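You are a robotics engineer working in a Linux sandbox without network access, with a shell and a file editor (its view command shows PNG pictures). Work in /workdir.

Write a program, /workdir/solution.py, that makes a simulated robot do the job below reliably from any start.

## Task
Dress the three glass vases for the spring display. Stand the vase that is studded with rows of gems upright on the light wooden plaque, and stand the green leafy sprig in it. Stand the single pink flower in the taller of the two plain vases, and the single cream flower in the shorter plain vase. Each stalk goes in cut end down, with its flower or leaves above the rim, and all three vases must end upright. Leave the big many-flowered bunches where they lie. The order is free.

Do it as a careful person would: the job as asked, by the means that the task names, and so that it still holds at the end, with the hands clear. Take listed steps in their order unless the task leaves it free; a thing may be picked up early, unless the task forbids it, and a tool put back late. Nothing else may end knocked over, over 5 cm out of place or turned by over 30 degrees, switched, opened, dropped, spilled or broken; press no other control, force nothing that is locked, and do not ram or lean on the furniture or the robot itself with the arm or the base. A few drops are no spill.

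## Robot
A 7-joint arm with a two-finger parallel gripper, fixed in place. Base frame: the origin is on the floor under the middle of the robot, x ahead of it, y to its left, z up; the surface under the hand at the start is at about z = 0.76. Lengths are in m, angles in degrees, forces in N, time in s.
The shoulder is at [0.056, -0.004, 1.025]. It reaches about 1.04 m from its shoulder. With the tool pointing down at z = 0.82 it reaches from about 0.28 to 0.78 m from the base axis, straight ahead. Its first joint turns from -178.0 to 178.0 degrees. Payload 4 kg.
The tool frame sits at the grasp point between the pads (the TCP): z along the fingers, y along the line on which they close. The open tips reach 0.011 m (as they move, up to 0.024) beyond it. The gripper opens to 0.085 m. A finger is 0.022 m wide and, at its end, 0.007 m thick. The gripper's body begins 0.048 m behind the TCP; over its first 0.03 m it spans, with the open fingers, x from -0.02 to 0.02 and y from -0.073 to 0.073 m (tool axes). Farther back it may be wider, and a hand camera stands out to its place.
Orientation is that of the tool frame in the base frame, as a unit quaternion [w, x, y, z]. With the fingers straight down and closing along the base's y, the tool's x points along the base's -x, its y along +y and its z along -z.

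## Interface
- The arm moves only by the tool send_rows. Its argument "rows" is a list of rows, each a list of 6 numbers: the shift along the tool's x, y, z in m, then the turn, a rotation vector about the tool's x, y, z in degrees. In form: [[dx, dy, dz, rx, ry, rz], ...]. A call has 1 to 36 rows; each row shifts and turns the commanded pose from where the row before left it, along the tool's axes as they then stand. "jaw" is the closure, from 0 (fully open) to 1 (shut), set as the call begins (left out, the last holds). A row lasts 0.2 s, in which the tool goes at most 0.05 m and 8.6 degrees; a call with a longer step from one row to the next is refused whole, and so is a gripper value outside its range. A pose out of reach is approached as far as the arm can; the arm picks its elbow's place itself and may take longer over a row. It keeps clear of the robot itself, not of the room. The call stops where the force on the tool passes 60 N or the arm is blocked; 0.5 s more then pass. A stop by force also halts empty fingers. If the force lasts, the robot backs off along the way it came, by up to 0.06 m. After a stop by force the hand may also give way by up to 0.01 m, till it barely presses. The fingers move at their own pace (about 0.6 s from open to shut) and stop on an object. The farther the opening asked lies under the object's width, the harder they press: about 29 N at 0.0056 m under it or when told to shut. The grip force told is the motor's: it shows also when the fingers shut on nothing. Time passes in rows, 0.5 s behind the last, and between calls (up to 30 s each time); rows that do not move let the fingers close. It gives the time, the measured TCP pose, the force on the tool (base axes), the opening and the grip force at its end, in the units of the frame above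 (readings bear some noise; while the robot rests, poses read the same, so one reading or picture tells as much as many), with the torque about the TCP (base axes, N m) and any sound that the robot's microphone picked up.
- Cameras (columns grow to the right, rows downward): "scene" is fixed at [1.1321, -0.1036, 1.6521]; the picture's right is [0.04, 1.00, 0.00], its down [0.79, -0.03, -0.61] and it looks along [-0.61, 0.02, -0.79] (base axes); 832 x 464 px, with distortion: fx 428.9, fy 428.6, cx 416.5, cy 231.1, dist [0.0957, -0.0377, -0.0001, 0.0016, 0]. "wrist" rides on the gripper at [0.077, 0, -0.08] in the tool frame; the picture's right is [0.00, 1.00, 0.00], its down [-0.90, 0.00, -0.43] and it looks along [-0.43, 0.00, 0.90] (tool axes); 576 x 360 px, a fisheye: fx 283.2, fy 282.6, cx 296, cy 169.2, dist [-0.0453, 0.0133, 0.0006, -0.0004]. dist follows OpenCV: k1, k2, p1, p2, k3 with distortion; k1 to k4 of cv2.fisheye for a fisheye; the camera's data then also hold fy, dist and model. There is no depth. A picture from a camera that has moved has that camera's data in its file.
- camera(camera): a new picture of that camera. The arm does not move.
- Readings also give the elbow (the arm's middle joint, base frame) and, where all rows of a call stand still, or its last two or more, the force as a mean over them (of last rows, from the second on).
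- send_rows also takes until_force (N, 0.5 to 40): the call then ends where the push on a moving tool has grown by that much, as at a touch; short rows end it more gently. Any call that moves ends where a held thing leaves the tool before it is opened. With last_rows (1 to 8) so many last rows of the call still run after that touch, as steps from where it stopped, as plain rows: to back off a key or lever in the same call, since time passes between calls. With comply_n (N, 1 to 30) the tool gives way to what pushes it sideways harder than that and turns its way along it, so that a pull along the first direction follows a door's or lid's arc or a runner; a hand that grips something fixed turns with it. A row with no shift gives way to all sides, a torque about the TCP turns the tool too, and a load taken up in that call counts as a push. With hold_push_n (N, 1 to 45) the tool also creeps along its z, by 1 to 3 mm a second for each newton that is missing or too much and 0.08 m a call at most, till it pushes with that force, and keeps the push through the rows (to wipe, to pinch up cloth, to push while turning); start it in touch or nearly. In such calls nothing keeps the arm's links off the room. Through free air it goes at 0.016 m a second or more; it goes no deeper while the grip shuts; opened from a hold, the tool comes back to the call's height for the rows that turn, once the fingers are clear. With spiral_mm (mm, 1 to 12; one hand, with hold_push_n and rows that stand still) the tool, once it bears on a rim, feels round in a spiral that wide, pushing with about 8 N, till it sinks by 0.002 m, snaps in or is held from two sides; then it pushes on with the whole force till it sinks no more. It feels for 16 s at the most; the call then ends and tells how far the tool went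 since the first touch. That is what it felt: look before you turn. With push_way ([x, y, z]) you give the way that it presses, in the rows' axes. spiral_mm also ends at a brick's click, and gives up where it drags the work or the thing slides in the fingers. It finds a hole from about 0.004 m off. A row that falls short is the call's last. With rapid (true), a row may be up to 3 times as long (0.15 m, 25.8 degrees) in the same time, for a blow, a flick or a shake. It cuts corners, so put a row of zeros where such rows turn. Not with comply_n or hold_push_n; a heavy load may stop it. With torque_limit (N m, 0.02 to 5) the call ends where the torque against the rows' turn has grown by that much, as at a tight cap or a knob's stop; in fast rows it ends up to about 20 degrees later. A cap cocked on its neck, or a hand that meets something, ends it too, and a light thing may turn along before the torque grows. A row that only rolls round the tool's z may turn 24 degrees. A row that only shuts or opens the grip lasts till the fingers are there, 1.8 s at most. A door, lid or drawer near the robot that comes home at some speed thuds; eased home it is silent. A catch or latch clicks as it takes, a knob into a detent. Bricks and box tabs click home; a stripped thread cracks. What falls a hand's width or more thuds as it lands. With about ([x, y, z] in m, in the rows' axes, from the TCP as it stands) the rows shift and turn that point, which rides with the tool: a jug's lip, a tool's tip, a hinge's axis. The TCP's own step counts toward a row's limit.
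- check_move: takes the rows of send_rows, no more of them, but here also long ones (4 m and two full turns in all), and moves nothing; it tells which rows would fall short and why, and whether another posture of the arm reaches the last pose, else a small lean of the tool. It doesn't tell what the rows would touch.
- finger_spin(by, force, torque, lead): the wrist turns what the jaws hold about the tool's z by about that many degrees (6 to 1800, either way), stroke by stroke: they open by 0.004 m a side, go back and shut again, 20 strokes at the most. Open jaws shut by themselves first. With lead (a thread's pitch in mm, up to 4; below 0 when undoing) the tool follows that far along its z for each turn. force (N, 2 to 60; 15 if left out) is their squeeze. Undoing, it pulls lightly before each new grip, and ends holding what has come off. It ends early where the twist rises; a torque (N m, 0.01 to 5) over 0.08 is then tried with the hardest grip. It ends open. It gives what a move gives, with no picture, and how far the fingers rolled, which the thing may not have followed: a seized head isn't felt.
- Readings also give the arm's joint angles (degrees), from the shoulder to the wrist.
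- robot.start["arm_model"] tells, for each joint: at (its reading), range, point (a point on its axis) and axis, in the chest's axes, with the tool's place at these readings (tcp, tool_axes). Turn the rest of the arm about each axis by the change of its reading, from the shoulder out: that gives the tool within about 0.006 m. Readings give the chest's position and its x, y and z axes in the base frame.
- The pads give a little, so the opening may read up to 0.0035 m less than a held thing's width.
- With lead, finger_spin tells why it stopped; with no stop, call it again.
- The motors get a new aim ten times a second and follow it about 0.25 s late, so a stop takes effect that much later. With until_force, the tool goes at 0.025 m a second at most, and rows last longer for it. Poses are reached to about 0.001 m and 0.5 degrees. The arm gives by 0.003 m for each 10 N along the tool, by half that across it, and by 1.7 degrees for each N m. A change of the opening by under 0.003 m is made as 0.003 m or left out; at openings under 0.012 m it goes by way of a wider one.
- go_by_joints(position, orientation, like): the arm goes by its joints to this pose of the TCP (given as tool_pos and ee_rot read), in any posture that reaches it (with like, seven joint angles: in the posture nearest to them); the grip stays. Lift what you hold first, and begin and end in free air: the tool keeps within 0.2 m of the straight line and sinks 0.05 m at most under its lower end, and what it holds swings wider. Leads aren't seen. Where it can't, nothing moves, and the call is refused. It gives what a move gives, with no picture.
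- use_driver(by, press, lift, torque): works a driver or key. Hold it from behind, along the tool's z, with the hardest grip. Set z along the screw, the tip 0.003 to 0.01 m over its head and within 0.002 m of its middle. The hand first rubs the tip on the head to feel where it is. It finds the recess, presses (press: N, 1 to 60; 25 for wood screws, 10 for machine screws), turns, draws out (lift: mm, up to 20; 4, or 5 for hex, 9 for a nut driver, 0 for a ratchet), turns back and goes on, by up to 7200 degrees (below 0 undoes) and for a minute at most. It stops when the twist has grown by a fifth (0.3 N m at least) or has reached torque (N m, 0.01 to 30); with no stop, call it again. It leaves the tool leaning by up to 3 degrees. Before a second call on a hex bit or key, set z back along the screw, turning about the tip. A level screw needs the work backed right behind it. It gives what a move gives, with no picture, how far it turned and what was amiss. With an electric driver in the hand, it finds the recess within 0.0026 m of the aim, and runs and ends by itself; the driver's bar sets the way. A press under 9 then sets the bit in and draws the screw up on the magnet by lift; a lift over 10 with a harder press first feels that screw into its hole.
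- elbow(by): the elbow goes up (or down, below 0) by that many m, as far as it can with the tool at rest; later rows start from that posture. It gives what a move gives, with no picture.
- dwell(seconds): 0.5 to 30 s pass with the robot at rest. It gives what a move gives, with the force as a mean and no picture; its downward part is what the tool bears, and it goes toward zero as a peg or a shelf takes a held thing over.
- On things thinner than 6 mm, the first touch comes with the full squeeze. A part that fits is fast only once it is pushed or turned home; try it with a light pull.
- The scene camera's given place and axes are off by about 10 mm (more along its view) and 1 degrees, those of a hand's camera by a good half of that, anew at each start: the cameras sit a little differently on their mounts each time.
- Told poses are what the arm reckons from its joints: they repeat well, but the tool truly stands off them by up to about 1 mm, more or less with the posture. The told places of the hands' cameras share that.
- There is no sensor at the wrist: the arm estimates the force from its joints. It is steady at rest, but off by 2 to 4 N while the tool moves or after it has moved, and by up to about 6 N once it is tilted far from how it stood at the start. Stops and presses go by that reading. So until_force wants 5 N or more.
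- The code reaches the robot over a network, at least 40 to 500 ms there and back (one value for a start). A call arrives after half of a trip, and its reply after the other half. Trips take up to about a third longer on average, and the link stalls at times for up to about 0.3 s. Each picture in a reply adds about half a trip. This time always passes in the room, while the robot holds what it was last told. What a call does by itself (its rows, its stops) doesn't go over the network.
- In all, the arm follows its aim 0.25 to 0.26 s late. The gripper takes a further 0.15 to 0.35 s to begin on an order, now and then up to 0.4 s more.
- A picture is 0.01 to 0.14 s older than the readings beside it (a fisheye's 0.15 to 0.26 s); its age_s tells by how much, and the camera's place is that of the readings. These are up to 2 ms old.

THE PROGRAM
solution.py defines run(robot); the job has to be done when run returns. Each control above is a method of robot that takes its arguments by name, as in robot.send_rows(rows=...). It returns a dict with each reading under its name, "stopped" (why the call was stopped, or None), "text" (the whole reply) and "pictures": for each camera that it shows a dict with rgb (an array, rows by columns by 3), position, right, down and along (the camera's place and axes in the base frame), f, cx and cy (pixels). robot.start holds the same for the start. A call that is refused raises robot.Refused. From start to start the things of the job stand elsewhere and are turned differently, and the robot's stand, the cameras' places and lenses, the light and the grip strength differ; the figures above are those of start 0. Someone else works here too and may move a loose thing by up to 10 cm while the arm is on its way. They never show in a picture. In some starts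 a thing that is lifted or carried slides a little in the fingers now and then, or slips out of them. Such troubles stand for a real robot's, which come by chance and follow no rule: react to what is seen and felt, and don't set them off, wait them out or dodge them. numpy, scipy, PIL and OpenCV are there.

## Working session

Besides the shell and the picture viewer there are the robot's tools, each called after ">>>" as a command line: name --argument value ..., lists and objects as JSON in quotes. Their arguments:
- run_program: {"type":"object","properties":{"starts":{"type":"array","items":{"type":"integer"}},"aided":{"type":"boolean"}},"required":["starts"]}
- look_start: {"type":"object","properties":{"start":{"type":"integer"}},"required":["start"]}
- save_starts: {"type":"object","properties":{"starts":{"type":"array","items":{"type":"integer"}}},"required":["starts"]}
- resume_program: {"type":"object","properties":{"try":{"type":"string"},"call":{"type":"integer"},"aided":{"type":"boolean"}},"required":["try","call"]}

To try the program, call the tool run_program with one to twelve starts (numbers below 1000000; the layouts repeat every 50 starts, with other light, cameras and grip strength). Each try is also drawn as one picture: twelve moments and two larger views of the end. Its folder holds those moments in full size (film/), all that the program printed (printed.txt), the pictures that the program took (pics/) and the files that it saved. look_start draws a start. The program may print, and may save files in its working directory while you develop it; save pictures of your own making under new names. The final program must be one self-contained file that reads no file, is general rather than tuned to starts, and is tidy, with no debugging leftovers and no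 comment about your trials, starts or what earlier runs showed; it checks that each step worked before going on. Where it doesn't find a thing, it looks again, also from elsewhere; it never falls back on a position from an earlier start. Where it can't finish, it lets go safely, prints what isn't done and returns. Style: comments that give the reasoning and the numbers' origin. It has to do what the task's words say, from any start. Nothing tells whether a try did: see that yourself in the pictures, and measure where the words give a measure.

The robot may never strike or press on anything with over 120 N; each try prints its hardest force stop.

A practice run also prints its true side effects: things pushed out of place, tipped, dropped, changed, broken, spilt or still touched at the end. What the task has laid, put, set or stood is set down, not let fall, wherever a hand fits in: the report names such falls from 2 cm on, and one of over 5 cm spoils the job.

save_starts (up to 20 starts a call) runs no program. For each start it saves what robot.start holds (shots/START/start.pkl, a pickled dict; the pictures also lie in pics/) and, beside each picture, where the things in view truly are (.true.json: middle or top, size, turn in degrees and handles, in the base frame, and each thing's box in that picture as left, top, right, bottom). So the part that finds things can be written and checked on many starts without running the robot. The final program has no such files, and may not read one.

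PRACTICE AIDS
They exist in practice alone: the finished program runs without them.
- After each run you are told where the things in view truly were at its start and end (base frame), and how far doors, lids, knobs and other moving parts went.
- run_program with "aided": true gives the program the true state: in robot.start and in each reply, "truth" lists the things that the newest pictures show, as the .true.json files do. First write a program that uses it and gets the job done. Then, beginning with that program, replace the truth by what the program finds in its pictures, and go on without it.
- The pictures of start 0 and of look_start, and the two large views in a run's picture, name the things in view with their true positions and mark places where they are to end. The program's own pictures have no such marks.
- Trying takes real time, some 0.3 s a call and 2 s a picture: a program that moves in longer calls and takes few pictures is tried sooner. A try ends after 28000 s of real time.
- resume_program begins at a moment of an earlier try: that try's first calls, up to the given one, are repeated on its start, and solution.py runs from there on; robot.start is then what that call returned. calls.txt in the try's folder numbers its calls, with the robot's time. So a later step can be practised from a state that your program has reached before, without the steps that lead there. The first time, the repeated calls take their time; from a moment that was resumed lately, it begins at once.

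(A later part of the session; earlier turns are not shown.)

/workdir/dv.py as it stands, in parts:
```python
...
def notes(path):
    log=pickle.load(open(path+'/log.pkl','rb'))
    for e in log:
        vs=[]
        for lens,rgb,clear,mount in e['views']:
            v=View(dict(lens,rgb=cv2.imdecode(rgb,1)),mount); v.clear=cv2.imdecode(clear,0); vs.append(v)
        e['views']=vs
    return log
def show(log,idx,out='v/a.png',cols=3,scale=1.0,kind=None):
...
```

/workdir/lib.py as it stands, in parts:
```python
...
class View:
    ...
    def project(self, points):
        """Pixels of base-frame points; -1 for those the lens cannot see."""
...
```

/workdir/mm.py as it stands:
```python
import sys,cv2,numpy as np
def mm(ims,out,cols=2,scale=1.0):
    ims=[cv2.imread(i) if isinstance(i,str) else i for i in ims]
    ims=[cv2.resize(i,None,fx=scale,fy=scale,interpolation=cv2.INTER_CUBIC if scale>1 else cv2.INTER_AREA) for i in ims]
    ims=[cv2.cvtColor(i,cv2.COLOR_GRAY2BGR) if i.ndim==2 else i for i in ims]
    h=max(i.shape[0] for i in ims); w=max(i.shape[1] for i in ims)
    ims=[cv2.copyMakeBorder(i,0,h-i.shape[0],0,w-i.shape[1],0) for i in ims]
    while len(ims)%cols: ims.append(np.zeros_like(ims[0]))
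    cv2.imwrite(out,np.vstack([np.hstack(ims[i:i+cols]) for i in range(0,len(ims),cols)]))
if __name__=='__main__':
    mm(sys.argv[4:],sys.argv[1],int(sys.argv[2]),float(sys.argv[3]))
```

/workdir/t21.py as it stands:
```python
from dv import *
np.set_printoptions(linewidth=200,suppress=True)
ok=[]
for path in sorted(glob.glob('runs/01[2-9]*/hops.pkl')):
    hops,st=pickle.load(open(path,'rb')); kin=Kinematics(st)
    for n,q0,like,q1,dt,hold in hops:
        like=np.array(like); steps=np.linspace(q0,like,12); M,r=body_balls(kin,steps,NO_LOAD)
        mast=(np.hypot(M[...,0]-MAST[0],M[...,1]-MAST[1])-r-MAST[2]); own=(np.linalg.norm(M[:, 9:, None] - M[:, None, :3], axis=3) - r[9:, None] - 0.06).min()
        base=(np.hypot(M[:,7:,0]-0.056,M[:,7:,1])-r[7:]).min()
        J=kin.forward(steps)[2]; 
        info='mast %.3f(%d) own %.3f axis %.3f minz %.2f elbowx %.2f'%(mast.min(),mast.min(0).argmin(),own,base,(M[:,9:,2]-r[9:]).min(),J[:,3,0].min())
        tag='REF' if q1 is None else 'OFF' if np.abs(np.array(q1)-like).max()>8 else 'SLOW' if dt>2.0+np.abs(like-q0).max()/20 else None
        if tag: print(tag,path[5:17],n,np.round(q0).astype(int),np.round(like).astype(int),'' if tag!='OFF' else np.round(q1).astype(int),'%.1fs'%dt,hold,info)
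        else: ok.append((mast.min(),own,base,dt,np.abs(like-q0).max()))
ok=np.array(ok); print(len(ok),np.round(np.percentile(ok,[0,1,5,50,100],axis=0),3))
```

>>> run_program --starts '[3,19,20,22,23,25,26,27,28,29]' --aided true

```text
start 3: the program ran to its end; ended at 1493 s after 807 calls; force stops 1, the hardest at 60 N; side effects: none; picture: runs/013_start3/film.png
truly, at the start (base frame, m): jewelled vase middle [0.382, 0.07, 0.852], turned 150.0 degrees; wooden plaque middle [0.355, -0.132, 0.767], turned -120.0 degrees; magnolia stem middle [0.483, 0.293, 0.781], turned 88.0 degrees; short vase top [0.766, 0.229, 0.777], turned 153.0 degrees; magnolia stem middle [0.505, -0.353, 0.787], turned -163.0 degrees; tall vase top [0.815, -0.128, 0.777], turned -29.0 degrees; green sprig middle [0.386, -0.603, 0.781], turned 80.0 degrees; table tripod middle [0.614, -0.166, 0.827], turned 8.0 degrees; tripod leg middle [0.571, -0.109, 0.786], turned to -0.0 degrees (shut 0.0, open 62.0); tripod leg middle [0.587, -0.232, 0.786], turned to -0.0 degrees (shut 0.0, open 62.0); tripod leg middle [0.686, -0.156, 0.786], turned to -0.0 degrees (shut 0.0, open 62.0); tall vase middle [0.815, -0.128, 0.873], turned -29.0 degrees
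truly, at the end (base frame, m): jewelled vase middle [0.36, -0.135, 0.866], turned 151.0 degrees; wooden plaque middle [0.355, -0.132, 0.767], turned -120.0 degrees; magnolia stem middle [0.792, 0.218, 0.928], turned 20.0 degrees; short vase top [0.766, 0.229, 0.777], turned 153.0 degrees; magnolia stem middle [0.829, -0.132, 0.934], turned 151.0 degrees; tall vase top [0.815, -0.128, 0.777], turned -29.0 degrees; green sprig middle [0.534, -0.268, 0.764], turned 144.0 degrees; table tripod middle [0.615, -0.167, 0.827], turned 8.0 degrees; tripod leg middle [0.587, -0.233, 0.786], turned to -0.0 degrees (shut 0.0, open 62.0); tall vase middle [0.815, -0.128, 0.873], turned -29.0 degrees; tripod leg middle [0.686, -0.157, 0.786], turned to -0.0 degrees (shut 0.0, open 62.0); tripod leg middle [0.571, -0.11, 0.786], turned to -0.0 degrees (shut 0.0, open 62.0); rhinestone pack middle [0.717, -0.48, 0.762], turned -101.0 degrees; poster board middle [0.886, -0.053, 0.76], turned -90.0 degrees; narrow marbled block middle [0.963, -0.165, 0.771], turned -88.0 degrees
truly, parts that move: tripod leg turns from 0 (shut) to 62 (open) degrees: -0 at the start, -0 to -0 on the way, -0 at the end; tripod leg turns from 0 (shut) to 62 (open) degrees: -0 at the start, -0 to -0 on the way, -0 at the end; tripod leg turns from 0 (shut) to 62 (open) degrees: -0 at the start, -0 to -0 on the way, -0 at the end; loaded glue stick slides from 0 (shut) to 95 (open) mm: 0 at the start, 0 to 0 on the way, 0 at the end; tripod leg turns from 0 (shut) to 62 (open) degrees: -0 at the start, -0 to -0 on the way, -0 at the end; glue gun trigger turns from 0 (shut) to 20 (open) degrees: -0 at the start, -0 to -0 on the way, -0 at the end; outlet switch turns from -12 (shut) to 12 (open) degrees: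 12 at the start, 12 to 12 on the way, 12 at the end; tripod leg turns from 0 (shut) to 62 (open) degrees: -0 at the start, -0 to -0 on the way, -0 at the end
Not done: the cream flower does not stand in the short vase.
Not done: the pink flower does not stand in the tall vase.
Not done: the sprig does not stand in the gem vase.

start 19: the program ran to its end; ended at 787 s after 499 calls; force stops 0; side effects: none; picture: runs/013_start19/film.png
truly, at the start (base frame, m): jewelled vase middle [0.396, 0.388, 0.852], turned -171.0 degrees; wooden plaque middle [0.571, 0.193, 0.767], turned 7.0 degrees; magnolia stem middle [0.24, 0.513, 0.781], turned 133.0 degrees; short vase top [0.612, 0.467, 0.777], turned -68.0 degrees; magnolia stem middle [0.713, 0.073, 0.787], turned -118.0 degrees; green sprig middle [0.615, -0.12, 0.781], turned -45.0 degrees; gem vase top [0.394, 0.39, 0.776], turned -171.0 degrees; polishing cloth middle [0.243, 0.715, 0.761], its own corners [[0.1, 0.708, 0.761], [0.245, 0.574, 0.761], [0.38, 0.719, 0.761], [0.235, 0.853, 0.761]], 100% lying open
truly, at the end (base frame, m): jewelled vase middle [0.57, 0.188, 0.866], turned -174.0 degrees; wooden plaque middle [0.571, 0.193, 0.767], turned 7.0 degrees; magnolia stem middle [0.618, 0.494, 0.929], turned 129.0 degrees; short vase top [0.612, 0.467, 0.777], turned -68.0 degrees; magnolia stem middle [0.459, 0.604, 0.779], turned 108.0 degrees; green sprig middle [0.598, 0.21, 0.948], turned -97.0 degrees; gem vase top [0.568, 0.19, 0.79], turned -174.0 degrees; tall vase middle [0.505, 0.718, 0.873], turned 40.0 degrees; medium vase middle [0.612, 0.467, 0.856], turned -68.0 degrees; tripod leg middle [0.586, 0.292, 0.786], turned to -0.0 degrees (shut 0.0, open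 62.0); loaded glue stick middle [0.773, 0.823, 0.967], slid to 0.0 (shut 0.0, open 0.095); table tripod middle [0.658, 0.282, 0.827], turned 53.0 degrees; drip dish middle [0.654, 0.767, 0.771], turned -49.0 degrees; wire stand middle [0.664, 0.781, 0.777], turned to -0.0 degrees (shut 0.0, open 100.0); polishing cloth middle [0.243, 0.715, 0.761], its own corners [[0.1, 0.708, 0.761], [0.245, 0.574, 0.761], [0.38, 0.719, 0.761], [0.235, 0.853, 0.761]], 100% lying open; glue gun middle [0.72, 0.802, 0.834], turned 21.0 degrees
truly, parts that move: tripod leg turns from 0 (shut) to 62 (open) degrees: -0 at the start, -0 to -0 on the way, -0 at the end; tripod leg turns from 0 (shut) to 62 (open) degrees: -0 at the start, -0 to -0 on the way, -0 at the end; tripod leg turns from 0 (shut) to 62 (open) degrees: -0 at the start, -0 to -0 on the way, -0 at the end; tripod leg turns from 0 (shut) to 62 (open) degrees: -0 at the start, -0 to -0 on the way, -0 at the end; loaded glue stick slides from 0 (shut) to 95 (open) mm: 0 at the start, 0 to 0 on the way, 0 at the end; outlet switch turns from -12 (shut) to 12 (open) degrees: 12 at the start, 12 to 12 on the way, 12 at the end; wire stand turns from 0 (shut) to 100 (open) degrees: -0 at the start, -0 to -0 on the way, -0 at the end; glue gun trigger turns from 0 (shut) to 20 (open) degrees: -0 at the start, -0 to -0 on the way, -0 at the end
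Not done: the pink flower does not stand in the tall vase.

start 20: the program ran to its end; ended at 466 s after 280 calls; force stops 0; side effects: none; picture: runs/013_start20/film.png
truly, at the start (base frame, m): jewelled vase middle [0.227, 0.297, 0.852], turned 123.0 degrees; wooden plaque middle [0.336, 0.415, 0.767], turned -161.0 degrees; magnolia stem middle [0.169, 0.584, 0.781], turned 133.0 degrees; short vase top [0.544, 0.478, 0.777], turned -53.0 degrees; magnolia stem middle [0.642, 0.143, 0.787], turned -118.0 degrees; green sprig middle [0.544, -0.049, 0.781], turned -45.0 degrees; tripod leg middle [0.516, 0.362, 0.786], turned to -0.0 degrees (shut 0.0, open 62.0); medium vase middle [0.544, 0.478, 0.856], turned -53.0 degrees; polishing cloth middle [0.173, 0.785, 0.761], its own corners [[0.029, 0.778, 0.761], [0.174, 0.645, 0.761], [0.309, 0.79, 0.761], [0.164, 0.924, 0.761]], 100% lying open
truly, at the end (base frame, m): jewelled vase middle [0.338, 0.414, 0.866], turned 128.0 degrees; wooden plaque middle [0.336, 0.415, 0.767], turned -161.0 degrees; magnolia stem middle [0.545, 0.506, 0.929], turned 147.0 degrees; magnolia stem middle [0.706, 0.516, 0.934], turned -120.0 degrees; green sprig middle [0.306, 0.455, 0.939], turned -61.0 degrees; gem vase top [0.339, 0.416, 0.79], turned 128.0 degrees; table tripod middle [0.587, 0.353, 0.827], turned 53.0 degrees; tripod leg middle [0.614, 0.287, 0.786], turned to -0.0 degrees (shut 0.0, open 62.0); tall vase middle [0.7, 0.502, 0.873], turned -149.0 degrees; tripod leg middle [0.631, 0.41, 0.786], turned to -0.0 degrees (shut 0.0, open 62.0); medium vase middle [0.544, 0.477, 0.856], turned -53.0 degrees; tripod leg middle [0.516, 0.362, 0.786], turned to -0.0 degrees (shut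 0.0, open 62.0); rhinestone pack middle [0.881, 0.203, 0.762], turned -56.0 degrees
truly, parts that move: tripod leg turns from 0 (shut) to 62 (open) degrees: -0 at the start, -0 to -0 on the way, -0 at the end; tripod leg turns from 0 (shut) to 62 (open) degrees: -0 at the start, -0 to -0 on the way, -0 at the end; tripod leg turns from 0 (shut) to 62 (open) degrees: -0 at the start, -0 to -0 on the way, -0 at the end; tripod leg turns from 0 (shut) to 62 (open) degrees: -0 at the start, -0 to -0 on the way, -0 at the end; loaded glue stick slides from 0 (shut) to 95 (open) mm: 0 at the start, 0 to 0 on the way, 0 at the end; glue gun trigger turns from 0 (shut) to 20 (open) degrees: -0 at the start, -0 to -0 on the way, -0 at the end; outlet switch turns from -12 (shut) to 12 (open) degrees: 12 at the start, 12 to 12 on the way, 12 at the end

start 22: the program ran to its end; ended at 525 s after 289 calls; force stops 0; side effects: none; picture: runs/013_start22/film.png
truly, at the start (base frame, m): jewelled vase middle [0.353, 0.043, 0.852], turned -27.0 degrees; wooden plaque middle [0.48, -0.028, 0.767], turned -88.0 degrees; magnolia stem middle [0.483, 0.193, 0.781], turned 88.0 degrees; short vase top [0.867, -0.125, 0.777], turned 7.0 degrees; magnolia stem middle [0.505, -0.453, 0.787], turned -163.0 degrees; tall vase top [0.737, -0.114, 0.777], turned -11.0 degrees; green sprig middle [0.3, -0.52, 0.781], turned -90.0 degrees; gem vase top [0.354, 0.041, 0.776], turned -27.0 degrees; tall vase middle [0.737, -0.114, 0.873], turned -11.0 degrees; tripod leg middle [0.571, -0.209, 0.786], turned to -0.0 degrees (shut 0.0, open 62.0); polishing cloth middle [0.628, 0.333, 0.761], its own corners [[0.521, 0.43, 0.761], [0.529, 0.232, 0.761],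 [0.728, 0.24, 0.761], [0.72, 0.437, 0.761]], 100% lying open; table tripod middle [0.614, -0.266, 0.827], turned 8.0 degrees
truly, at the end (base frame, m): jewelled vase middle [0.479, -0.026, 0.866], turned -28.0 degrees; wooden plaque middle [0.48, -0.028, 0.767], turned -88.0 degrees; magnolia stem middle [0.891, -0.11, 0.928], turned 79.0 degrees; short vase top [0.867, -0.125, 0.777], turned 7.0 degrees; magnolia stem middle [0.741, -0.1, 0.934], turned -122.0 degrees; tall vase top [0.737, -0.114, 0.777], turned -11.0 degrees; green sprig middle [0.496, 0.019, 0.939], turned -122.0 degrees; table tripod middle [0.614, -0.266, 0.827], turned 8.0 degrees; tall vase middle [0.737, -0.114, 0.873], turned -11.0 degrees; tripod leg middle [0.571, -0.209, 0.786], turned to -0.0 degrees (shut 0.0, open 62.0); tripod leg middle [0.686, -0.256, 0.786], turned to -0.0 degrees (shut 0.0, open 62.0); tripod leg middle [0.587, -0.332, 0.786], turned to -0.0 degrees (shut 0.0, open 62.0); medium vase middle [0.867, -0.125, 0.856], turned 7.0 degrees; poster board middle [0.886, -0.153, 0.76], turned -90.0 degrees
truly, parts that move: tripod leg turns from 0 (shut) to 62 (open) degrees: -0 at the start, -0 to -0 on the way, -0 at the end; tripod leg turns from 0 (shut) to 62 (open) degrees: -0 at the start, -0 to -0 on the way, -0 at the end; tripod leg turns from 0 (shut) to 62 (open) degrees: -0 at the start, -0 to -0 on the way, -0 at the end; tripod leg turns from 0 (shut) to 62 (open) degrees: -0 at the start, -0 to -0 on the way, -0 at the end; loaded glue stick slides from 0 (shut) to 95 (open) mm: 0 at the start, 0 to 0 on the way, 0 at the end; outlet switch turns from -12 (shut) to 12 (open) degrees: 12 at the start, 12 to 12 on the way, 12 at the end; glue gun trigger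 turns from 0 (shut) to 20 (open) degrees: -0 at the start, -0 to -0 on the way, -0 at the end; wire stand turns from 0 (shut) to 100 (open) degrees: -0 at the start, -0 to -0 on the way, -0 at the end

start 23: the program ran to its end; ended at 461 s after 273 calls; force stops 0; side effects: none; picture: runs/013_start23/film.png
truly, at the start (base frame, m): jewelled vase middle [0.379, 0.366, 0.852], turned -121.0 degrees; wooden plaque middle [0.424, 0.159, 0.767], turned -96.0 degrees; magnolia stem middle [0.205, 0.548, 0.781], turned 134.0 degrees; short vase top [0.522, 0.548, 0.777], turned 138.0 degrees; magnolia stem middle [0.677, 0.108, 0.787], turned -118.0 degrees; tall vase top [0.767, 0.48, 0.777], turned 106.0 degrees; green sprig middle [0.75, -0.181, 0.781], turned -61.0 degrees; gem vase top [0.377, 0.366, 0.776], turned -121.0 degrees; tripod leg middle [0.65, 0.251, 0.786], turned to -0.0 degrees (shut 0.0, open 62.0)
truly, at the end (base frame, m): jewelled vase middle [0.428, 0.16, 0.866], turned -120.0 degrees; wooden plaque middle [0.424, 0.159, 0.767], turned -96.0 degrees; magnolia stem middle [0.508, 0.573, 0.929], turned 175.0 degrees; short vase top [0.522, 0.548, 0.777], turned 138.0 degrees; magnolia stem middle [0.778, 0.49, 0.934], turned -128.0 degrees; tall vase top [0.767, 0.48, 0.777], turned 106.0 degrees; green sprig middle [0.408, 0.197, 0.944], turned -100.0 degrees; table tripod middle [0.622, 0.318, 0.827], turned 53.0 degrees; tripod leg middle [0.65, 0.251, 0.786], turned to -0.0 degrees (shut 0.0, open 62.0); tripod leg middle [0.551, 0.327, 0.786], turned to -0.0 degrees (shut 0.0, open 62.0); tripod leg middle [0.666, 0.375, 0.786], turned to -0.0 degrees (shut 0.0, open 62.0); tall vase middle [0.767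, 0.48, 0.873], turned 106.0 degrees
truly, parts that move: tripod leg turns from 0 (shut) to 62 (open) degrees: -0 at the start, -0 to -0 on the way, -0 at the end; tripod leg turns from 0 (shut) to 62 (open) degrees: -0 at the start, -0 to -0 on the way, -0 at the end; tripod leg turns from 0 (shut) to 62 (open) degrees: -0 at the start, -0 to -0 on the way, -0 at the end; tripod leg turns from 0 (shut) to 62 (open) degrees: -0 at the start, -0 to -0 on the way, -0 at the end; loaded glue stick slides from 0 (shut) to 95 (open) mm: 0 at the start, 0 to 0 on the way, 0 at the end; glue gun trigger turns from 0 (shut) to 20 (open) degrees: -0 at the start, -0 to -0 on the way, -0 at the end; wire stand turns from 0 (shut) to 100 (open) degrees: -0 at the start, -0 to -0 on the way, -0 at the end

start 25: the program ran to its end; ended at 532 s after 328 calls; force stops 0; side effects: none; picture: runs/013_start25/film.png
truly, at the start (base frame, m): jewelled vase middle [0.313, 0.029, 0.852], turned 116.0 degrees; wooden plaque middle [0.475, -0.167, 0.767], turned -116.0 degrees; magnolia stem middle [0.483, 0.293, 0.781], turned 88.0 degrees; short vase top [0.836, 0.167, 0.777], turned 178.0 degrees; magnolia stem middle [0.505, -0.353, 0.787], turned -163.0 degrees; tall vase top [0.783, -0.157, 0.777], turned -10.0 degrees; green sprig middle [0.3, -0.42, 0.781], turned -90.0 degrees
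truly, at the end (base frame, m): jewelled vase middle [0.474, -0.169, 0.866], turned 116.0 degrees; wooden plaque middle [0.475, -0.167, 0.767], turned -116.0 degrees; magnolia stem middle [0.864, 0.168, 0.928], turned 51.0 degrees; magnolia stem middle [0.793, -0.145, 0.934], turned -151.0 degrees; green sprig middle [0.492, -0.134, 0.947], turned -157.0 degrees; table tripod middle [0.614, -0.166, 0.827], turned 8.0 degrees; tripod leg middle [0.587, -0.232, 0.786], turned to -0.0 degrees (shut 0.0, open 62.0); tall vase middle [0.783, -0.157, 0.873], turned -10.0 degrees; tripod leg middle [0.686, -0.156, 0.786], turned to -0.0 degrees (shut 0.0, open 62.0); tripod leg middle [0.571, -0.109, 0.786], turned to -0.0 degrees (shut 0.0, open 62.0)
truly, parts that move: tripod leg turns from 0 (shut) to 62 (open) degrees: -0 at the start, -0 to -0 on the way, -0 at the end; tripod leg turns from 0 (shut) to 62 (open) degrees: -0 at the start, -0 to -0 on the way, -0 at the end; tripod leg turns from 0 (shut) to 62 (open) degrees: -0 at the start, -0 to -0 on the way, -0 at the end; tripod leg turns from 0 (shut) to 62 (open) degrees: -0 at the start, -0 to -0 on the way, -0 at the end; loaded glue stick slides from 0 (shut) to 95 (open) mm: 0 at the start, 0 to 0 on the way, 0 at the end; glue gun trigger turns from 0 (shut) to 20 (open) degrees: -0 at the start, -0 to -0 on the way, -0 at the end

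start 26: the program ran to its end; ended at 469 s after 280 calls; force stops 0; side effects: none; picture: runs/013_start26/film.png
truly, at the start (base frame, m): jewelled vase middle [0.373, 0.377, 0.852], turned -101.0 degrees; wooden plaque middle [0.424, 0.083, 0.767], turned -19.0 degrees; magnolia stem middle [0.24, 0.513, 0.781], turned 133.0 degrees; short vase top [0.742, 0.486, 0.777], turned -46.0 degrees; magnolia stem middle [0.713, 0.073, 0.787], turned -118.0 degrees; tall vase top [0.564, 0.44, 0.777], turned -58.0 degrees; green sprig middle [0.615, -0.12, 0.781], turned -45.0 degrees; gem vase top [0.371, 0.376, 0.776], turned -101.0 degrees; tall vase middle [0.564, 0.44, 0.873], turned -58.0 degrees; tripod leg middle [0.586, 0.292, 0.786], turned to -0.0 degrees (shut 0.0, open 62.0); table tripod middle [0.658, 0.282, 0.827], turned 53.0 degrees; tripod leg middle [0.685, 0.216, 0.786], turned to -0.0 degrees (shut 0.0, open 62.0); tripod leg middle [0.701, 0.339, 0.786], turned to -0.0 degrees (shut 0.0, open 62.0)
truly, at the end (base frame, m): jewelled vase middle [0.421, 0.086, 0.866], turned -98.0 degrees; wooden plaque middle [0.424, 0.083, 0.767], turned -19.0 degrees; magnolia stem middle [0.751, 0.513, 0.929], turned 109.0 degrees; short vase top [0.742, 0.486, 0.777], turned -46.0 degrees; magnolia stem middle [0.557, 0.454, 0.934], turned -89.0 degrees; green sprig middle [0.396, 0.121, 0.944], turned -95.0 degrees; table tripod middle [0.658, 0.282, 0.827], turned 53.0 degrees; tripod leg middle [0.586, 0.292, 0.786], turned to -0.0 degrees (shut 0.0, open 62.0); tripod leg middle [0.685, 0.216, 0.786], turned to -0.0 degrees (shut 0.0, open 62.0); tall vase middle [0.564, 0.44, 0.873], turned -58.0 degrees; tripod leg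 middle [0.701, 0.339, 0.786], turned to -0.0 degrees (shut 0.0, open 62.0); medium vase middle [0.742, 0.486, 0.856], turned -46.0 degrees
truly, parts that move: tripod leg turns from 0 (shut) to 62 (open) degrees: -0 at the start, -0 to -0 on the way, -0 at the end; tripod leg turns from 0 (shut) to 62 (open) degrees: -0 at the start, -0 to -0 on the way, -0 at the end; tripod leg turns from 0 (shut) to 62 (open) degrees: -0 at the start, -0 to -0 on the way, -0 at the end; tripod leg turns from 0 (shut) to 62 (open) degrees: -0 at the start, -0 to -0 on the way, -0 at the end; loaded glue stick slides from 0 (shut) to 95 (open) mm: 0 at the start, 0 to 0 on the way, 0 at the end; glue gun trigger turns from 0 (shut) to 20 (open) degrees: -0 at the start, -0 to -0 on the way, -0 at the end

start 27: the program ran to its end; ended at 613 s after 343 calls; force stops 0; side effects: none; picture: runs/013_start27/film.png
truly, at the start (base frame, m): jewelled vase middle [0.359, 0.039, 0.852], turned 172.0 degrees; wooden plaque middle [0.459, -0.196, 0.767], turned -129.0 degrees; magnolia stem middle [0.483, 0.243, 0.781], turned 88.0 degrees; short vase top [0.813, -0.033, 0.777], turned 94.0 degrees; magnolia stem middle [0.505, -0.403, 0.787], turned -163.0 degrees; green sprig middle [0.3, -0.47, 0.781], turned -90.0 degrees; polishing cloth middle [0.628, 0.383, 0.761], its own corners [[0.521, 0.48, 0.761], [0.529, 0.282, 0.761], [0.728, 0.29, 0.761], [0.72, 0.487, 0.761]], 100% lying open
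truly, at the end (base frame, m): jewelled vase middle [0.464, -0.197, 0.866], turned 172.0 degrees; wooden plaque middle [0.459, -0.196, 0.767], turned -129.0 degrees; magnolia stem middle [0.839, -0.023, 0.929], turned 64.0 degrees; magnolia stem middle [0.801, -0.164, 0.934], turned 149.0 degrees; green sprig middle [0.482, -0.24, 0.941], turned 80.0 degrees; table tripod middle [0.614, -0.216, 0.827], turned 8.0 degrees; tall vase middle [0.787, -0.159, 0.873], turned 150.0 degrees; tripod leg middle [0.587, -0.282, 0.786], turned to -0.0 degrees (shut 0.0, open 62.0); tripod leg middle [0.571, -0.159, 0.786], turned to -0.0 degrees (shut 0.0, open 62.0); tripod leg middle [0.686, -0.206, 0.786], turned to -0.0 degrees (shut 0.0, open 62.0)
truly, parts that move: tripod leg turns from 0 (shut) to 62 (open) degrees: -0 at the start, -0 to -0 on the way, -0 at the end; tripod leg turns from 0 (shut) to 62 (open) degrees: -0 at the start, -0 to -0 on the way, -0 at the end; tripod leg turns from 0 (shut) to 62 (open) degrees: -0 at the start, -0 to -0 on the way, -0 at the end; loaded glue stick slides from 0 (shut) to 95 (open) mm: 0 at the start, 0 to 0 on the way, 0 at the end; tripod leg turns from 0 (shut) to 62 (open) degrees: -0 at the start, -0 to -0 on the way, -0 at the end; wire stand turns from 0 (shut) to 100 (open) degrees: -0 at the start, -0 to -0 on the way, -0 at the end; glue gun trigger turns from 0 (shut) to 20 (open) degrees: -0 at the start, -0 to -0 on the way, -0 at the end

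start 28: the program ran to its end; ended at 526 s after 305 calls; force stops 0; side effects: none; picture: runs/013_start28/film.png
truly, at the start (base frame, m): jewelled vase middle [0.358, 0.415, 0.852], turned 65.0 degrees; wooden plaque middle [0.576, 0.21, 0.767], turned 82.0 degrees; magnolia stem middle [0.276, 0.548, 0.781], turned 133.0 degrees; short vase top [0.542, 0.694, 0.777], turned -34.0 degrees; magnolia stem middle [0.748, 0.108, 0.787], turned -118.0 degrees; green sprig middle [0.651, -0.085, 0.781], turned -45.0 degrees; tripod leg middle [0.622, 0.327, 0.786], turned to -0.0 degrees (shut 0.0, open 62.0); tall vase middle [0.619, 0.522, 0.873], turned -100.0 degrees; table tripod middle [0.693, 0.317, 0.827], turned 53.0 degrees; tripod leg middle [0.721, 0.251, 0.786], turned to -0.0 degrees (shut 0.0, open 62.0)
truly, at the end (base frame, m): jewelled vase middle [0.571, 0.206, 0.866], turned 62.0 degrees; wooden plaque middle [0.576, 0.21, 0.767], turned 82.0 degrees; magnolia stem middle [0.562, 0.713, 0.929], turned 101.0 degrees; magnolia stem middle [0.63, 0.532, 0.934], turned -148.0 degrees; green sprig middle [0.559, 0.25, 0.943], turned -111.0 degrees; table tripod middle [0.693, 0.317, 0.827], turned 53.0 degrees; tall vase middle [0.619, 0.522, 0.873], turned -100.0 degrees; tripod leg middle [0.622, 0.327, 0.786], turned to -0.0 degrees (shut 0.0, open 62.0); tripod leg middle [0.721, 0.251, 0.786], turned to -0.0 degrees (shut 0.0, open 62.0); tripod leg middle [0.737, 0.374, 0.786], turned to -0.0 degrees (shut 0.0, open 62.0)
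truly, parts that move: tripod leg turns from 0 (shut) to 62 (open) degrees: -0 at the start, -0 to -0 on the way, -0 at the end; tripod leg turns from 0 (shut) to 62 (open) degrees: -0 at the start, -0 to -0 on the way, -0 at the end; tripod leg turns from 0 (shut) to 62 (open) degrees: -0 at the start, -0 to -0 on the way, -0 at the end; tripod leg turns from 0 (shut) to 62 (open) degrees: -0 at the start, -0 to -0 on the way, -0 at the end; wire stand turns from 0 (shut) to 100 (open) degrees: -0 at the start, -0 to -0 on the way, -0 at the end; loaded glue stick slides from 0 (shut) to 95 (open) mm: 0 at the start, 0 to 0 on the way, 0 at the end; glue gun trigger turns from 0 (shut) to 20 (open) degrees: -0 at the start, -0 to -0 on the way, -0 at the end

start 29: the program ran to its end; ended at 653 s after 337 calls; force stops 0; side effects: none; picture: runs/013_start29/film.png
truly, at the start (base frame, m): jewelled vase middle [0.259, 0.241, 0.852], turned -46.0 degrees; wooden plaque middle [0.444, 0.246, 0.767], turned -141.0 degrees; magnolia stem middle [0.205, 0.548, 0.781], turned 134.0 degrees; magnolia stem middle [0.677, 0.108, 0.787], turned -118.0 degrees; tall vase top [0.47, 0.538, 0.777], turned -141.0 degrees; green sprig middle [0.58, -0.085, 0.781], turned -45.0 degrees
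truly, at the end (base frame, m): jewelled vase middle [0.445, 0.249, 0.866], turned -46.0 degrees; wooden plaque middle [0.444, 0.246, 0.767], turned -141.0 degrees; magnolia stem middle [0.626, 0.613, 0.929], turned 139.0 degrees; magnolia stem middle [0.457, 0.548, 0.934], turned -61.0 degrees; green sprig middle [0.421, 0.291, 0.939], turned -68.0 degrees; table tripod middle [0.622, 0.318, 0.827], turned 53.0 degrees; tripod leg middle [0.551, 0.327, 0.786], turned to -0.0 degrees (shut 0.0, open 62.0); tripod leg middle [0.65, 0.251, 0.786], turned to -0.0 degrees (shut 0.0, open 62.0); tripod leg middle [0.666, 0.375, 0.786], turned to -0.0 degrees (shut 0.0, open 62.0); tall vase middle [0.47, 0.538, 0.873], turned -141.0 degrees
truly, parts that move: tripod leg turns from 0 (shut) to 62 (open) degrees: -0 at the start, -0 to -0 on the way, -0 at the end; tripod leg turns from 0 (shut) to 62 (open) degrees: -0 at the start, -0 to -0 on the way, -0 at the end; tripod leg turns from 0 (shut) to 62 (open) degrees: -0 at the start, -0 to -0 on the way, -0 at the end; tripod leg turns from 0 (shut) to 62 (open) degrees: -0 at the start, -0 to -0 on the way, -0 at the end; loaded glue stick slides from 0 (shut) to 95 (open) mm: 0 at the start, 0 to 0 on the way, 0 at the end; glue gun trigger turns from 0 (shut) to 20 (open) degrees: -0 at the start, -0 to -0 on the way, -0 at the end; tripod leg turns from 0 (shut) to 62 (open) degrees: -0 at the start, -0 to -0 on the way, -0 at the end; wire stand turns from 0 (shut) to 100 (open) degrees: -0 at the start, -0 to -0 on the way, -0 at the end
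```

```bash
cd /workdir; python3 sumr.py 013 | cut -c1-200; python3 t21.py | grep " 013" | grep -v "^OFF.* [0-4]\.[0-9]s" | cut -c1-200 | head -30
```

```text
013_start3 gem [-0.01, -0.006, 0.289] swivel min 0.05 moves [-44, -19, -11, -14, -7, -11, -28, -17, -8, 13, -114, -111, -15, -38, 34, -82, 103, 88, -113, 30, 80, -30, -32, -34, -33] rim min 0.39 home 
     call 224 go_by_joints stopped: the held thing left the tool; the commanded pose is now the measured one ['heard: thud']
     54 [225 410s] SETBACK the sprig slipped out of the fingers   
     call 257 send_rows stopped: stopped in row 4: the held thing left the tool; the commanded pose is now the measured one []
     63 [258 458s] SETBACK the sprig slipped out of the fingers   
     call 322 go_by_joints stopped: None ['heard: thud']
     87 [332 592s] SETBACK the sprig does not stand in the gem vase
     92 [374 668s] searched sprig [([[0.253, 0.361, 0.769], [0.38, 0.193, 0.771]], 0.21, 0.17, 0.0)]
     113 [444 813s] SETBACK the sprig does not stand in the gem vase
     118 [492 911s] searched sprig [([[0.401, -0.216, 0.773], [0.45, -0.014, 0.778]], 0.20800000000000002, 0.14, 0.0)]
     139 [559 1044s] SETBACK the sprig does not stand in the gem vase
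     171 [666 1243s] SETBACK the sprig does not stand in the gem vase
     call 696 send_rows stopped: stopped in row 1: the force on the tool passed its limit at 60 N (the readings are from after the stop); the commanded pose is now the measure
     187 [729 1352s] SETBACK the sprig could not be aimed at the gem vase
     194 [750 1394s] SETBACK the sprig could not be aimed at the gem vase
     208 [775 1440s] SETBACK the sprig could not be aimed at the gem vase
     211 [778 1443s] SETBACK found no clear way there
     212 [779 1443s] SETBACK found no clear way there
     213 [780 1443s] SETBACK found no clear way there
     MOVED 168 plaque sprig [ 0.098 -0.146  0.   ]
     Not done: the cream flower does not stand in the short vase.
Not done: the pink flower does not stand in the tall vase.
Not done: the sprig does not stand in the gem vase.
013_start19 gem [0.005, -0.018, 0.165] swivel min 0.66 moves [-7] rim min 0.43 home [(0, -2), (0, 0), (1, 0)] refused 1
     35 [157 268s] SETBACK the pink flower does not stand in the tall vase
     39 [202 339s] searched pink flower [([[0.313, 0.542, 0.762], [0.568, 0.643, 0.795]], 0.274, 0.12, 0.02)]
     41 [210 352s] SETBACK found no clear way there
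     45 [225 371s] SETBACK found no clear way there
     49 [241 392s] SETBACK found no clear way there
     53 [256 411s] SETBACK found no clear way there
     99 [408 658s] SETBACK found no clear way there
     103 [424 679s] SETBACK found no clear way there
     107 [440 701s] SETBACK found no clear way there
     111 [456 723s] SETBACK found no clear way there
     115 [472 746s] SETBACK found no clear way there
     Not done: the pink flower does not stand in the tall vase.
013_start20 gem [0.263, 0.014, 0.015] swivel min 0.46 moves [-25, -34, -9] rim min 0.62 home [(0, 0), (1, 4), (0, -2)] refused 0
013_start22 gem [0.022, 0.002, 0.024, 0.309] swivel min 0.67 moves [] rim min 0.51 home [(0, 0), (1, 1), (1, 4)] refused 0
013_start23 gem [-0.002, -0.009, 0.067] swivel min 0.73 moves [] rim min 0.63 home [(0, 0), (1, 4), (1, 0)] refused 0
013_start25 gem [0.022, 0.25, 0.01] swivel min 0.76 moves [-7] rim min 0.59 home [(0, -1), (0, 1), (1, 2)] refused 0
     50 [213 359s] SETBACK the sprig is no longer where it was
     call 246 send_rows stopped: stopped in row 4: the held thing left the tool; the commanded pose is now the measured one []
     59 [247 406s] SETBACK the sprig slipped out of the fingers   
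     MOVED 49    shows sprig [0.044 0.059 0.   ]
013_start26 gem [0.001, 0.013, 0.077] swivel min 0.74 moves [] rim min 0.71 home [(0, -2), (0, 0), (0, 0)] refused 0
013_start27 gem [0.001, 0.008, 0.3] swivel min 0.6 moves [-42, -21] rim min 0.53 home [(1, 2), (1, 4), (1, 1)] refused 0
     52 [219 408s] SETBACK the sprig is no longer where it was
     call 256 send_rows stopped: stopped in row 6: the held thing left the tool; the commanded pose is now the measured one ['heard: thud']
     62 [257 465s] SETBACK the sprig slipped out of the fingers   
     MOVED 51    shows sprig [0.019 0.063 0.   ]
013_start28 gem [0.002, -0.001, 0.282] swivel min 0.55 moves [-36, -17, -7] rim min 0.5 home [(0, 0), (0, -1), (0, 0)] refused 0
     call 222 send_rows stopped: stopped in row 4: the held thing left the tool; the commanded pose is now the measured one []
     53 [223 388s] SETBACK the sprig slipped out of the fingers   
013_start29 gem [0.002, 0.008, 0.312] swivel min 0.74 moves [-14] rim min 0.53 home [(1, 2), (0, 1), (1, 1)] refused 0
     52 [217 430s] SETBACK the sprig is no longer where it was
     call 251 send_rows stopped: stopped in row 5: the held thing left the tool; the commanded pose is now the measured one []
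     61 [252 493s] SETBACK the sprig slipped out of the fingers   
     MOVED 51    shows sprig [0.057 0.062 0.   ]
     MOVED 61 SETBACK sprig [ 0.016 -0.033  0.   ]
REF 013_start19/ 15 [ 56   6 -26  80   8  74  -8] [ 67  10 -41  81  29  71 -48]  0.0s None mast 0.017(6) own 0.286 axis 0.166 minz 1.15 elbowx 0.09
SLOW 013_start29/ 30 [-14  30   2  46 -12  76  21] [14 30  1 48  2 76 31]  3.5s None mast 0.116(0) own 0.371 axis 0.335 minz 1.15 elbowx 0.26
SLOW 013_start29/ 198 [ 12  33  -2  77 -48  76  56] [ 41  23  -1  82 -10  81  46]  4.0s None mast 0.118(0) own 0.266 axis 0.290 minz 1.00 elbowx 0.19
SLOW 013_start29/ 232 [-48  16   1  91 -33  75  78] [-10  37  -6  61   8  86  53]  4.3s None mast 0.114(0) own 0.258 axis 0.236 minz 0.99 elbowx 0.13
SLOW 013_start29/ 241 [ 5 39  1 57  9 85 16] [ 0 39 -1 66  6 75 76]  5.0s None mast 0.117(0) own 0.328 axis 0.391 minz 0.94 elbowx 0.32
SLOW 013_start29/ 328 [ 13  52  -4  40 -44  82  37] [ 28  28  -8  56 -17  68  42]  3.4s None mast 0.118(0) own 0.357 axis 0.327 minz 1.02 elbowx 0.24
SLOW 013_start3/h 781 [-89  46 -42  90 -58  83  82] [-58  32 -37  89 -45  88  77]  3.8s sprig mast 0.110(0) own 0.248 axis 0.306 minz 1.09 elbowx 0.06
```

```bash
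cd /workdir; sed -n '26,43p' runs/013_start19/notes.txt | cut -c1-250 | sed 's/np.float64//g'; python3 - <<'E'
from dv import *
log=notes('runs/013_start19')
idx=[i for i,e in enumerate(log[:36]) if e['words'][0] in('swivel','home','SETBACK')]
ims=[]
for i in idx:
    e=log[i]; v=e['views'][-1]; c=v.project(np.array([0.505,0.718,0.98]))
    im=cv2.resize(cv2.getRectSubPix(v.rgb[:,:,::-1].copy(),(180,180),tuple(map(float,c))),None,fx=2.2,fy=2.2,interpolation=cv2.INTER_CUBIC)
    cv2.putText(im,'%d %s'%(i,e['words'][0]),(3,15),0,0.5,(0,255,255),1); ims.append(im)
    if e['words'][0]=='home': ims.append(cv2.resize(e['views'][0].rgb[:,:,::-1],(396,248)))
mm(ims,'v/a.png',3)
E
```

```text
25 [124 210s] rim [ 0.002 -0.001  0.   ] 0.43 0.75
26 [132 222s] spot tall vase [([-0.001, -0.05, 0.0], 0.55), ([-0.128, 0.069, 0.0], 0.53)] INHAND [-0.073 -0.004  0.004]   TRUTH {'pink': ([0.495,0.411,1.109],-83.0,59)}
27 [132 222s]    stalk_in [0. 0.] 0.0
28 [137 231s] swivel 0.71 [-0.  0. -0.] [ 67.  36. -11.  78. -51. -29.  90.] INHAND [-0.073 -0.003  0.005]   TRUTH {'pink': ([0.421,0.732,1.149],-118.0,38)}
29 [137 231s] rim [ 0. -0.  0.] 0.64 0.7
30 [140 235s] swivel 0.72 [0.    0.    0.002] [ 65.  39. -14.  84. -39. -36.  79.] INHAND [-0.074 -0.003  0.005]   TRUTH {'pink': ([0.422,0.729,1.093],-118.0,39)}
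31 [140 235s] rim [ 0.002 -0.001  0.   ] 0.65 0.65
32 [145 249s] home False [ 0.0006 -0.0006 -0.0026] 0.0 [-5.5 -4.3  0.3] INHAND [-0.073 -0.003  0.005]   TRUTH {'pink': ([0.505,0.673,0.938],-113.0,7),'tall vase': ([0.505,0.719,0.874],40.0,1)}
33 [156 268s] spot tall vase [([0.007, 0.052, 0.0], 0.56)]   TRUTH {'cream': ([0.24,0.513,0.781],134.0,83),'pink': ([0.459,0.604,0.779],108.0,83),'tall vase': ([0.505,0.718,0.873],40.0,0)}
34 [156 268s]    stalk_in [0.38 0.03] 224.0
35 [157 268s] SETBACK the pink flower does not stand in the tall vase
36 [166 281s] spot tall vase [([-0.005, 0.0, 0.0], 0.52)]
37 [166 281s]    stalk_in [0.56 0.03] 44.0
38 [173 290s] located pink flower []
39 [202 339s] searched pink flower [([[0.313, 0.542, 0.762], [0.568, 0.643, 0.795]], 0.274, 0.12, 0.02)]
40 [209 352s] located pink flower [([[0.311, 0.54, 0.758], [0.567, 0.642, 0.795]], 0.276, 0.16, 0.04)]
41 [210 352s] SETBACK found no clear way there
42 [217 362s] spot tall vase [([0.003, -0.003, 0.0], 0.57)]
```

View /workdir/v/a.png

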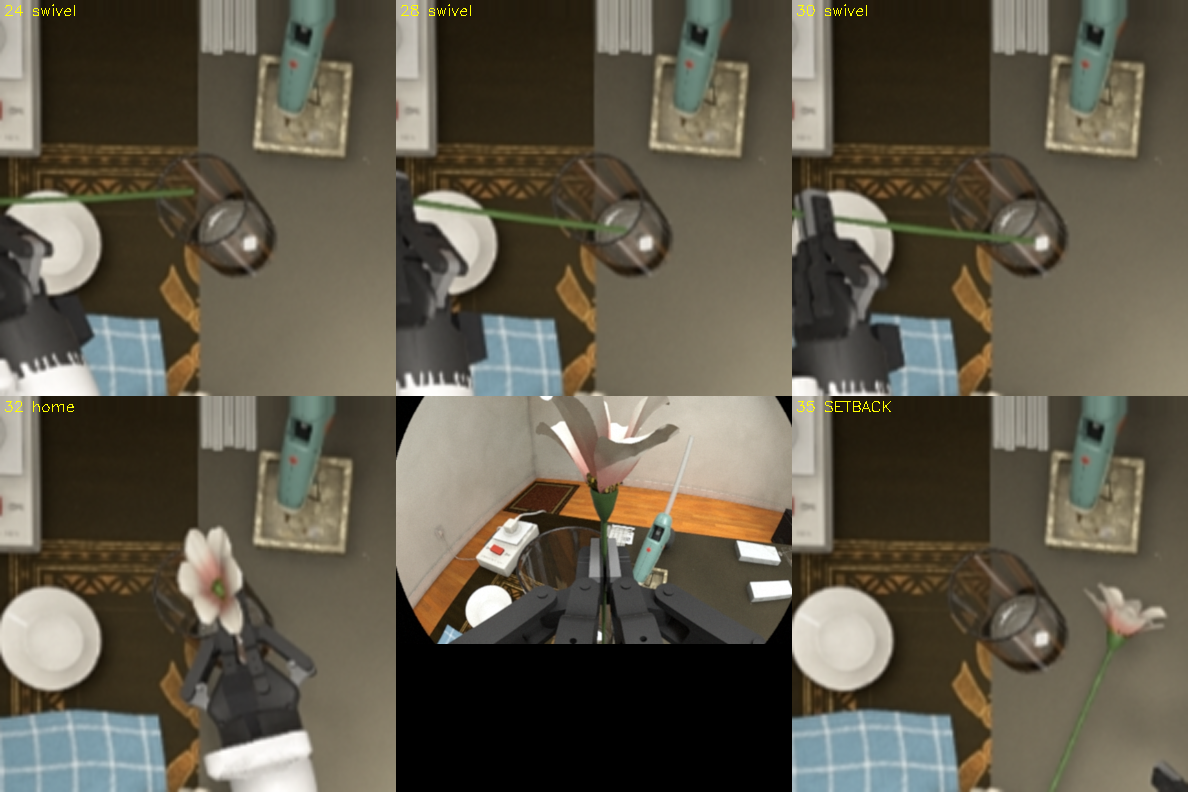

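```bash
cd /workdir; sed -n '51,122p' runs/013_start3/notes.txt | grep -v "plaque \[\|shows\|stalk_in" | cut -c1-215 | sed 's/np.float64//g'
```

```text
52 [218 400s] gripped 0.0061 [-0.7 -0.8  0.5] [-59.  68.   5.  37.  -2.  71. -40.] [-0.0002  0.0005  0.0199] [1.   0.   0.03]   TRUTH {'sprig': ([0.388,-0.603,0.781],80.0,0)}
53 [222 404s] lifted 0.0061 INHAND [-0.021  0.018  0.003]   TRUTH {'sprig': ([0.381,-0.592,0.911],80.0,1)}
   call 224 go_by_joints stopped: the held thing left the tool; the commanded pose is now the measured one ['heard: thud']
54 [225 410s] SETBACK the sprig slipped out of the fingers   TRUTH {'sprig': ([0.343,-0.44,0.764],98.0,168)}
56 [236 428s] spot gem vase [([-0.003, -0.002, 0.0], 0.5)]
58 [243 439s] located sprig [([[0.287, -0.284, 0.769], [0.331, -0.485, 0.772]], 0.20600000000000002, 0.19, 0.0)]
59 [248 446s] located sprig [([[0.285, -0.281, 0.763], [0.331, -0.486, 0.773]], 0.21, 0.2, 0.0)]
62 [256 455s] gripped 0.0056 [0.5 0.5 0.5] [-60.  47.   0.  86.  -0.  46. -19.] [0.0001 0.0004 0.0144] [ 1.    0.   -0.02]   TRUTH {'sprig': ([0.344,-0.44,0.764],98.0,168)}
   call 257 send_rows stopped: stopped in row 4: the held thing left the tool; the commanded pose is now the measured one []
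63 [258 458s] SETBACK the sprig slipped out of the fingers   TRUTH {'sprig': ([0.343,-0.434,0.764],98.0,168)}
65 [268 476s] spot gem vase [([0.002, 0.001, 0.0], 0.5)]
67 [274 486s] located sprig [([[0.285, -0.275, 0.764], [0.332, -0.481, 0.773]], 0.21, 0.22, 0.0)]
70 [282 499s] gripped 0.0056 [ 0.6 -1.5  1.5] [-57.  47.   5.  87.  -6.  47. -16.] [ 0.0003 -0.0002  0.0135] [ 1.    0.01 -0.03]   TRUTH {'sprig': ([0.343,-0.434,0.764],98.0,169)}
71 [286 503s] lifted 0.0056 INHAND [-0.024 -0.02   0.022]   TRUTH {'sprig': ([0.344,-0.435,0.894],97.0,168)}
72 [292 517s] swivel 0.71 [-0.    -0.    -0.019] [  73.   47.   87.  107.   32.   87. -126.] INHAND [-0.025 -0.019  0.016]   TRUTH {'sprig': ([0.315,-0.136,1.159],-10.0,96)}
73 [292 517s] rim [0.001 0.    0.   ] 0.43 0.67
75 [302 534s] spot gem vase [([0.047, -0.018, 0.0], 0.54)]
77 [307 546s] swivel 0.71 [ 0.     0.    -0.011] [  65.   46.   84.  104.   32.   82. -126.] INHAND [-0.025 -0.018  0.014]   TRUTH {'sprig': ([0.351,-0.173,1.154],-1.0,103)}
78 [307 546s] rim [0.001 0.001 0.   ] 0.57 0.57
79 [309 548s] swivel 0.71 [-0.  0. -0.] [  64.   48.   84.  104.   33.   82. -126.] INHAND [-0.025 -0.018  0.014]   TRUTH {'sprig': ([0.349,-0.177,1.154],-5.0,101)}
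80 [309 548s] rim [0.001 0.001 0.   ] 0.55 0.55
81 [312 553s] swivel 0.68 [-0.     0.     0.001] [  62.   52.   80.  109.   28.   76. -131.] INHAND [-0.025 -0.018  0.014]   TRUTH {'sprig': ([0.349,-0.179,1.098],-4.0,101)}
82 [312 553s] rim [0.001 0.001 0.   ] 0.55 0.55
83 [317 564s] home False [ 0.0007 -0.0002 -0.0031] 0.0 [-4.  -2.1  1.6] INHAND [-0.026 -0.017  0.007]   TRUTH {'sprig': ([0.408,-0.187,0.949],42.0,105)}
   call 322 go_by_joints stopped: None ['heard: thud']
85 [331 592s] spot gem vase [([-0.045, 0.018, 0.0], 0.53)]
87 [332 592s] SETBACK the sprig does not stand in the gem vase
89 [343 612s] spot gem vase [([-0.001, 0.001, 0.0], 0.51)]
91 [349 621s] located sprig []
92 [374 668s] searched sprig [([[0.253, 0.361, 0.769], [0.38, 0.193, 0.771]], 0.21, 0.17, 0.0)]
93 [382 688s] located sprig [([[0.254, 0.358, 0.763], [0.381, 0.193, 0.771]], 0.20800000000000002, 0.22, 0.0)]
96 [392 710s] gripped 0.0061 [ 0.1 -1.6  0.6] [ 32.  33.  -3. 120.   4.  27. -87.] [ 0.0001 -0.0003  0.0158] [ 1.    0.   -0.04]   TRUTH {'sprig': ([0.338,0.214,0.781],133.0,0)}
97 [396 714s] lifted 0.0056 INHAND [-0.025  0.018  0.003]   TRUTH {'sprig': ([0.338,0.214,0.912],133.0,5)}
98 [403 728s] swivel 0.75 [ 0.    -0.    -0.014] [  72.   63.  103.  106.   19.   79. -100.] INHAND [-0.024  0.018  0.003]   TRUTH {'sprig': ([0.29,-0.102,1.147],13.0,80)}
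99 [403 728s] rim [ 0.001 -0.002  0.   ] 0.44 0.72
101 [413 749s] spot gem vase [([0.046, -0.019, 0.0], 0.4)]
103 [417 762s] swivel 0.72 [ 0.     0.    -0.007] [-113.   41.  -66.  108.  -44.   85.  143.] INHAND [-0.024  0.02   0.   ]   TRUTH {'sprig': ([0.377,-0.129,1.161],-49.0,77)}
104 [417 762s] rim [-0.001  0.001  0.   ] 0.64 0.64
105 [419 764s] swivel 0.7 [-0.     0.     0.002] [-114.   35.  -68.  110.  -46.   82.  142.] INHAND [-0.024  0.02   0.001]   TRUTH {'sprig': ([0.39,-0.109,1.158],-60.0,72)}
106 [419 764s] rim [0.    0.001 0.   ] 0.64 0.64
107 [422 769s] swivel 0.69 [0. 0. 0.] [-111.   40.  -64.  115.  -42.   75.  148.] INHAND [-0.024  0.02   0.002]   TRUTH {'sprig': ([0.39,-0.109,1.103],-61.0,72)}
108 [422 769s] rim [0.    0.001 0.   ] 0.69 0.69
109 [427 780s] home False [-0.0002  0.0013 -0.0031] 6.936577110516241e-05 [0.7 1.  3.3] INHAND [-0.023  0.02   0.001]   TRUTH {'sprig': ([0.431,-0.151,0.955],-97.0,74)}
111 [443 813s] spot gem vase [([-0.045, 0.019, 0.0], 0.55)]
113 [444 813s] SETBACK the sprig does not stand in the gem vase
115 [454 832s] spot gem vase [([-0.001, -0.001, 0.0], 0.54)]
117 [463 852s] located sprig []
118 [492 911s] searched sprig [([[0.401, -0.216, 0.773], [0.45, -0.014, 0.778]], 0.20800000000000002, 0.14, 0.0)]
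```

```bash
cd /workdir; awk '$1>=172 && $1<=192 || /call 69/' runs/013_start3/notes.txt | grep -v "plaque \[\|stalk_in" | cut -c1-230 | sed 's/np.float64//g'; sed -n '688,700p' runs/013_start3/calls.txt;  python3 - <<'E'
from dv import *
log=notes('runs/013_start3')
idx=[i for i,e in enumerate(log) if 172<=i<=182 and e['words'][0].strip() in('shows','gripped','lifted')]
show(log,idx,'v/a.png',3,0.7)
E
```

```text
173 [676 1261s] spot gem vase [([-0.002, -0.005, 0.0], 0.5)]
175 [683 1271s] located sprig [([[0.381, -0.2, 0.763], [0.562, -0.311, 0.772]], 0.212, 0.18, 0.0)]
176 [689 1278s] located sprig [([[0.38, -0.2, 0.764], [0.559, -0.309, 0.773]], 0.21, 0.18, 0.0)]
177 [691 1283s]    shows 86 1.0
178 [693 1285s]    shows 48 1.0
   call 696 send_rows stopped: stopped in row 1: the force on the tool passed its limit at 60 N (the readings are from after the stop); the commanded pose is now the measured one []
179 [698 1290s] gripped 0.0099 [-0.2 -1.6  3.8] [-31.  50.   1.  79.  -2.  50.  -1.] [0.0002 0.0001 0.0115] [ 1.    0.   -0.02]   TRUTH {'sprig': ([0.534,-0.268,0.764],144.0,168)}
180 [702 1294s] lifted 0.0099
181 [709 1310s] swivel 0.07 [-0.    -0.    -0.008] [  73.   63.  104.  107.   20.   78. -108.]
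182 [711 1312s] swivel 0.06 [0.001 0.    0.013] [  81.   72.  110.  117.   15.   74. -121.]
183 [716 1322s] swivel 0.09 [ 0.03   0.    -0.114] [  54.   -2.   22.  129.   62.  101. -158.]
184 [724 1346s] swivel 0.1 [ 0.028  0.    -0.111] [-127.   59.  -99.  113.  -23.   69.  108.]
185 [726 1349s] swivel 0.06 [-0.    -0.    -0.015] [-124.   71. -101.  111.  -13.   80.  121.]
186 [728 1352s] swivel 0.07 [ 0.002  0.    -0.038] [-102.   65.  -93.   90.  -16.   98.  105.]
187 [729 1352s] SETBACK the sprig could not be aimed at the gem vase
188 [732 1359s] swivel 0.13 [0.005 0.    0.034] [-100.    1.  -21.  126.  -59.  102.  151.]
189 [734 1362s] swivel 0.23 [ 0.013  0.    -0.082] [-85.  28. -40.  96. -59.  92. 135.]
190 [738 1370s] swivel 0.05 [0.    0.    0.005] [-137.   65. -102.  124.  -20.   65.  126.]
191 [740 1374s] swivel 0.21 [-0.     0.    -0.004] [-102.   64.  -92.   94.  -18.   76.  122.]
192 [742 1377s] swivel 0.07 [0.037 0.    0.103] [-112.   70.  -95.   99.  -13.   96.  124.]
688 1277.9 s camera
689 1278.2 s camera
690 1283.0 s go_by_joints
691 1283.2 s camera
692 1285.2 s send_rows
693 1285.4 s camera
694 1288.0 s send_rows
695 1288.9 s send_rows
696 1290.2 s send_rows
697 1290.4 s camera
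698 1290.7 s camera
699 1292.4 s send_rows
700 1294.1 s send_rows
```

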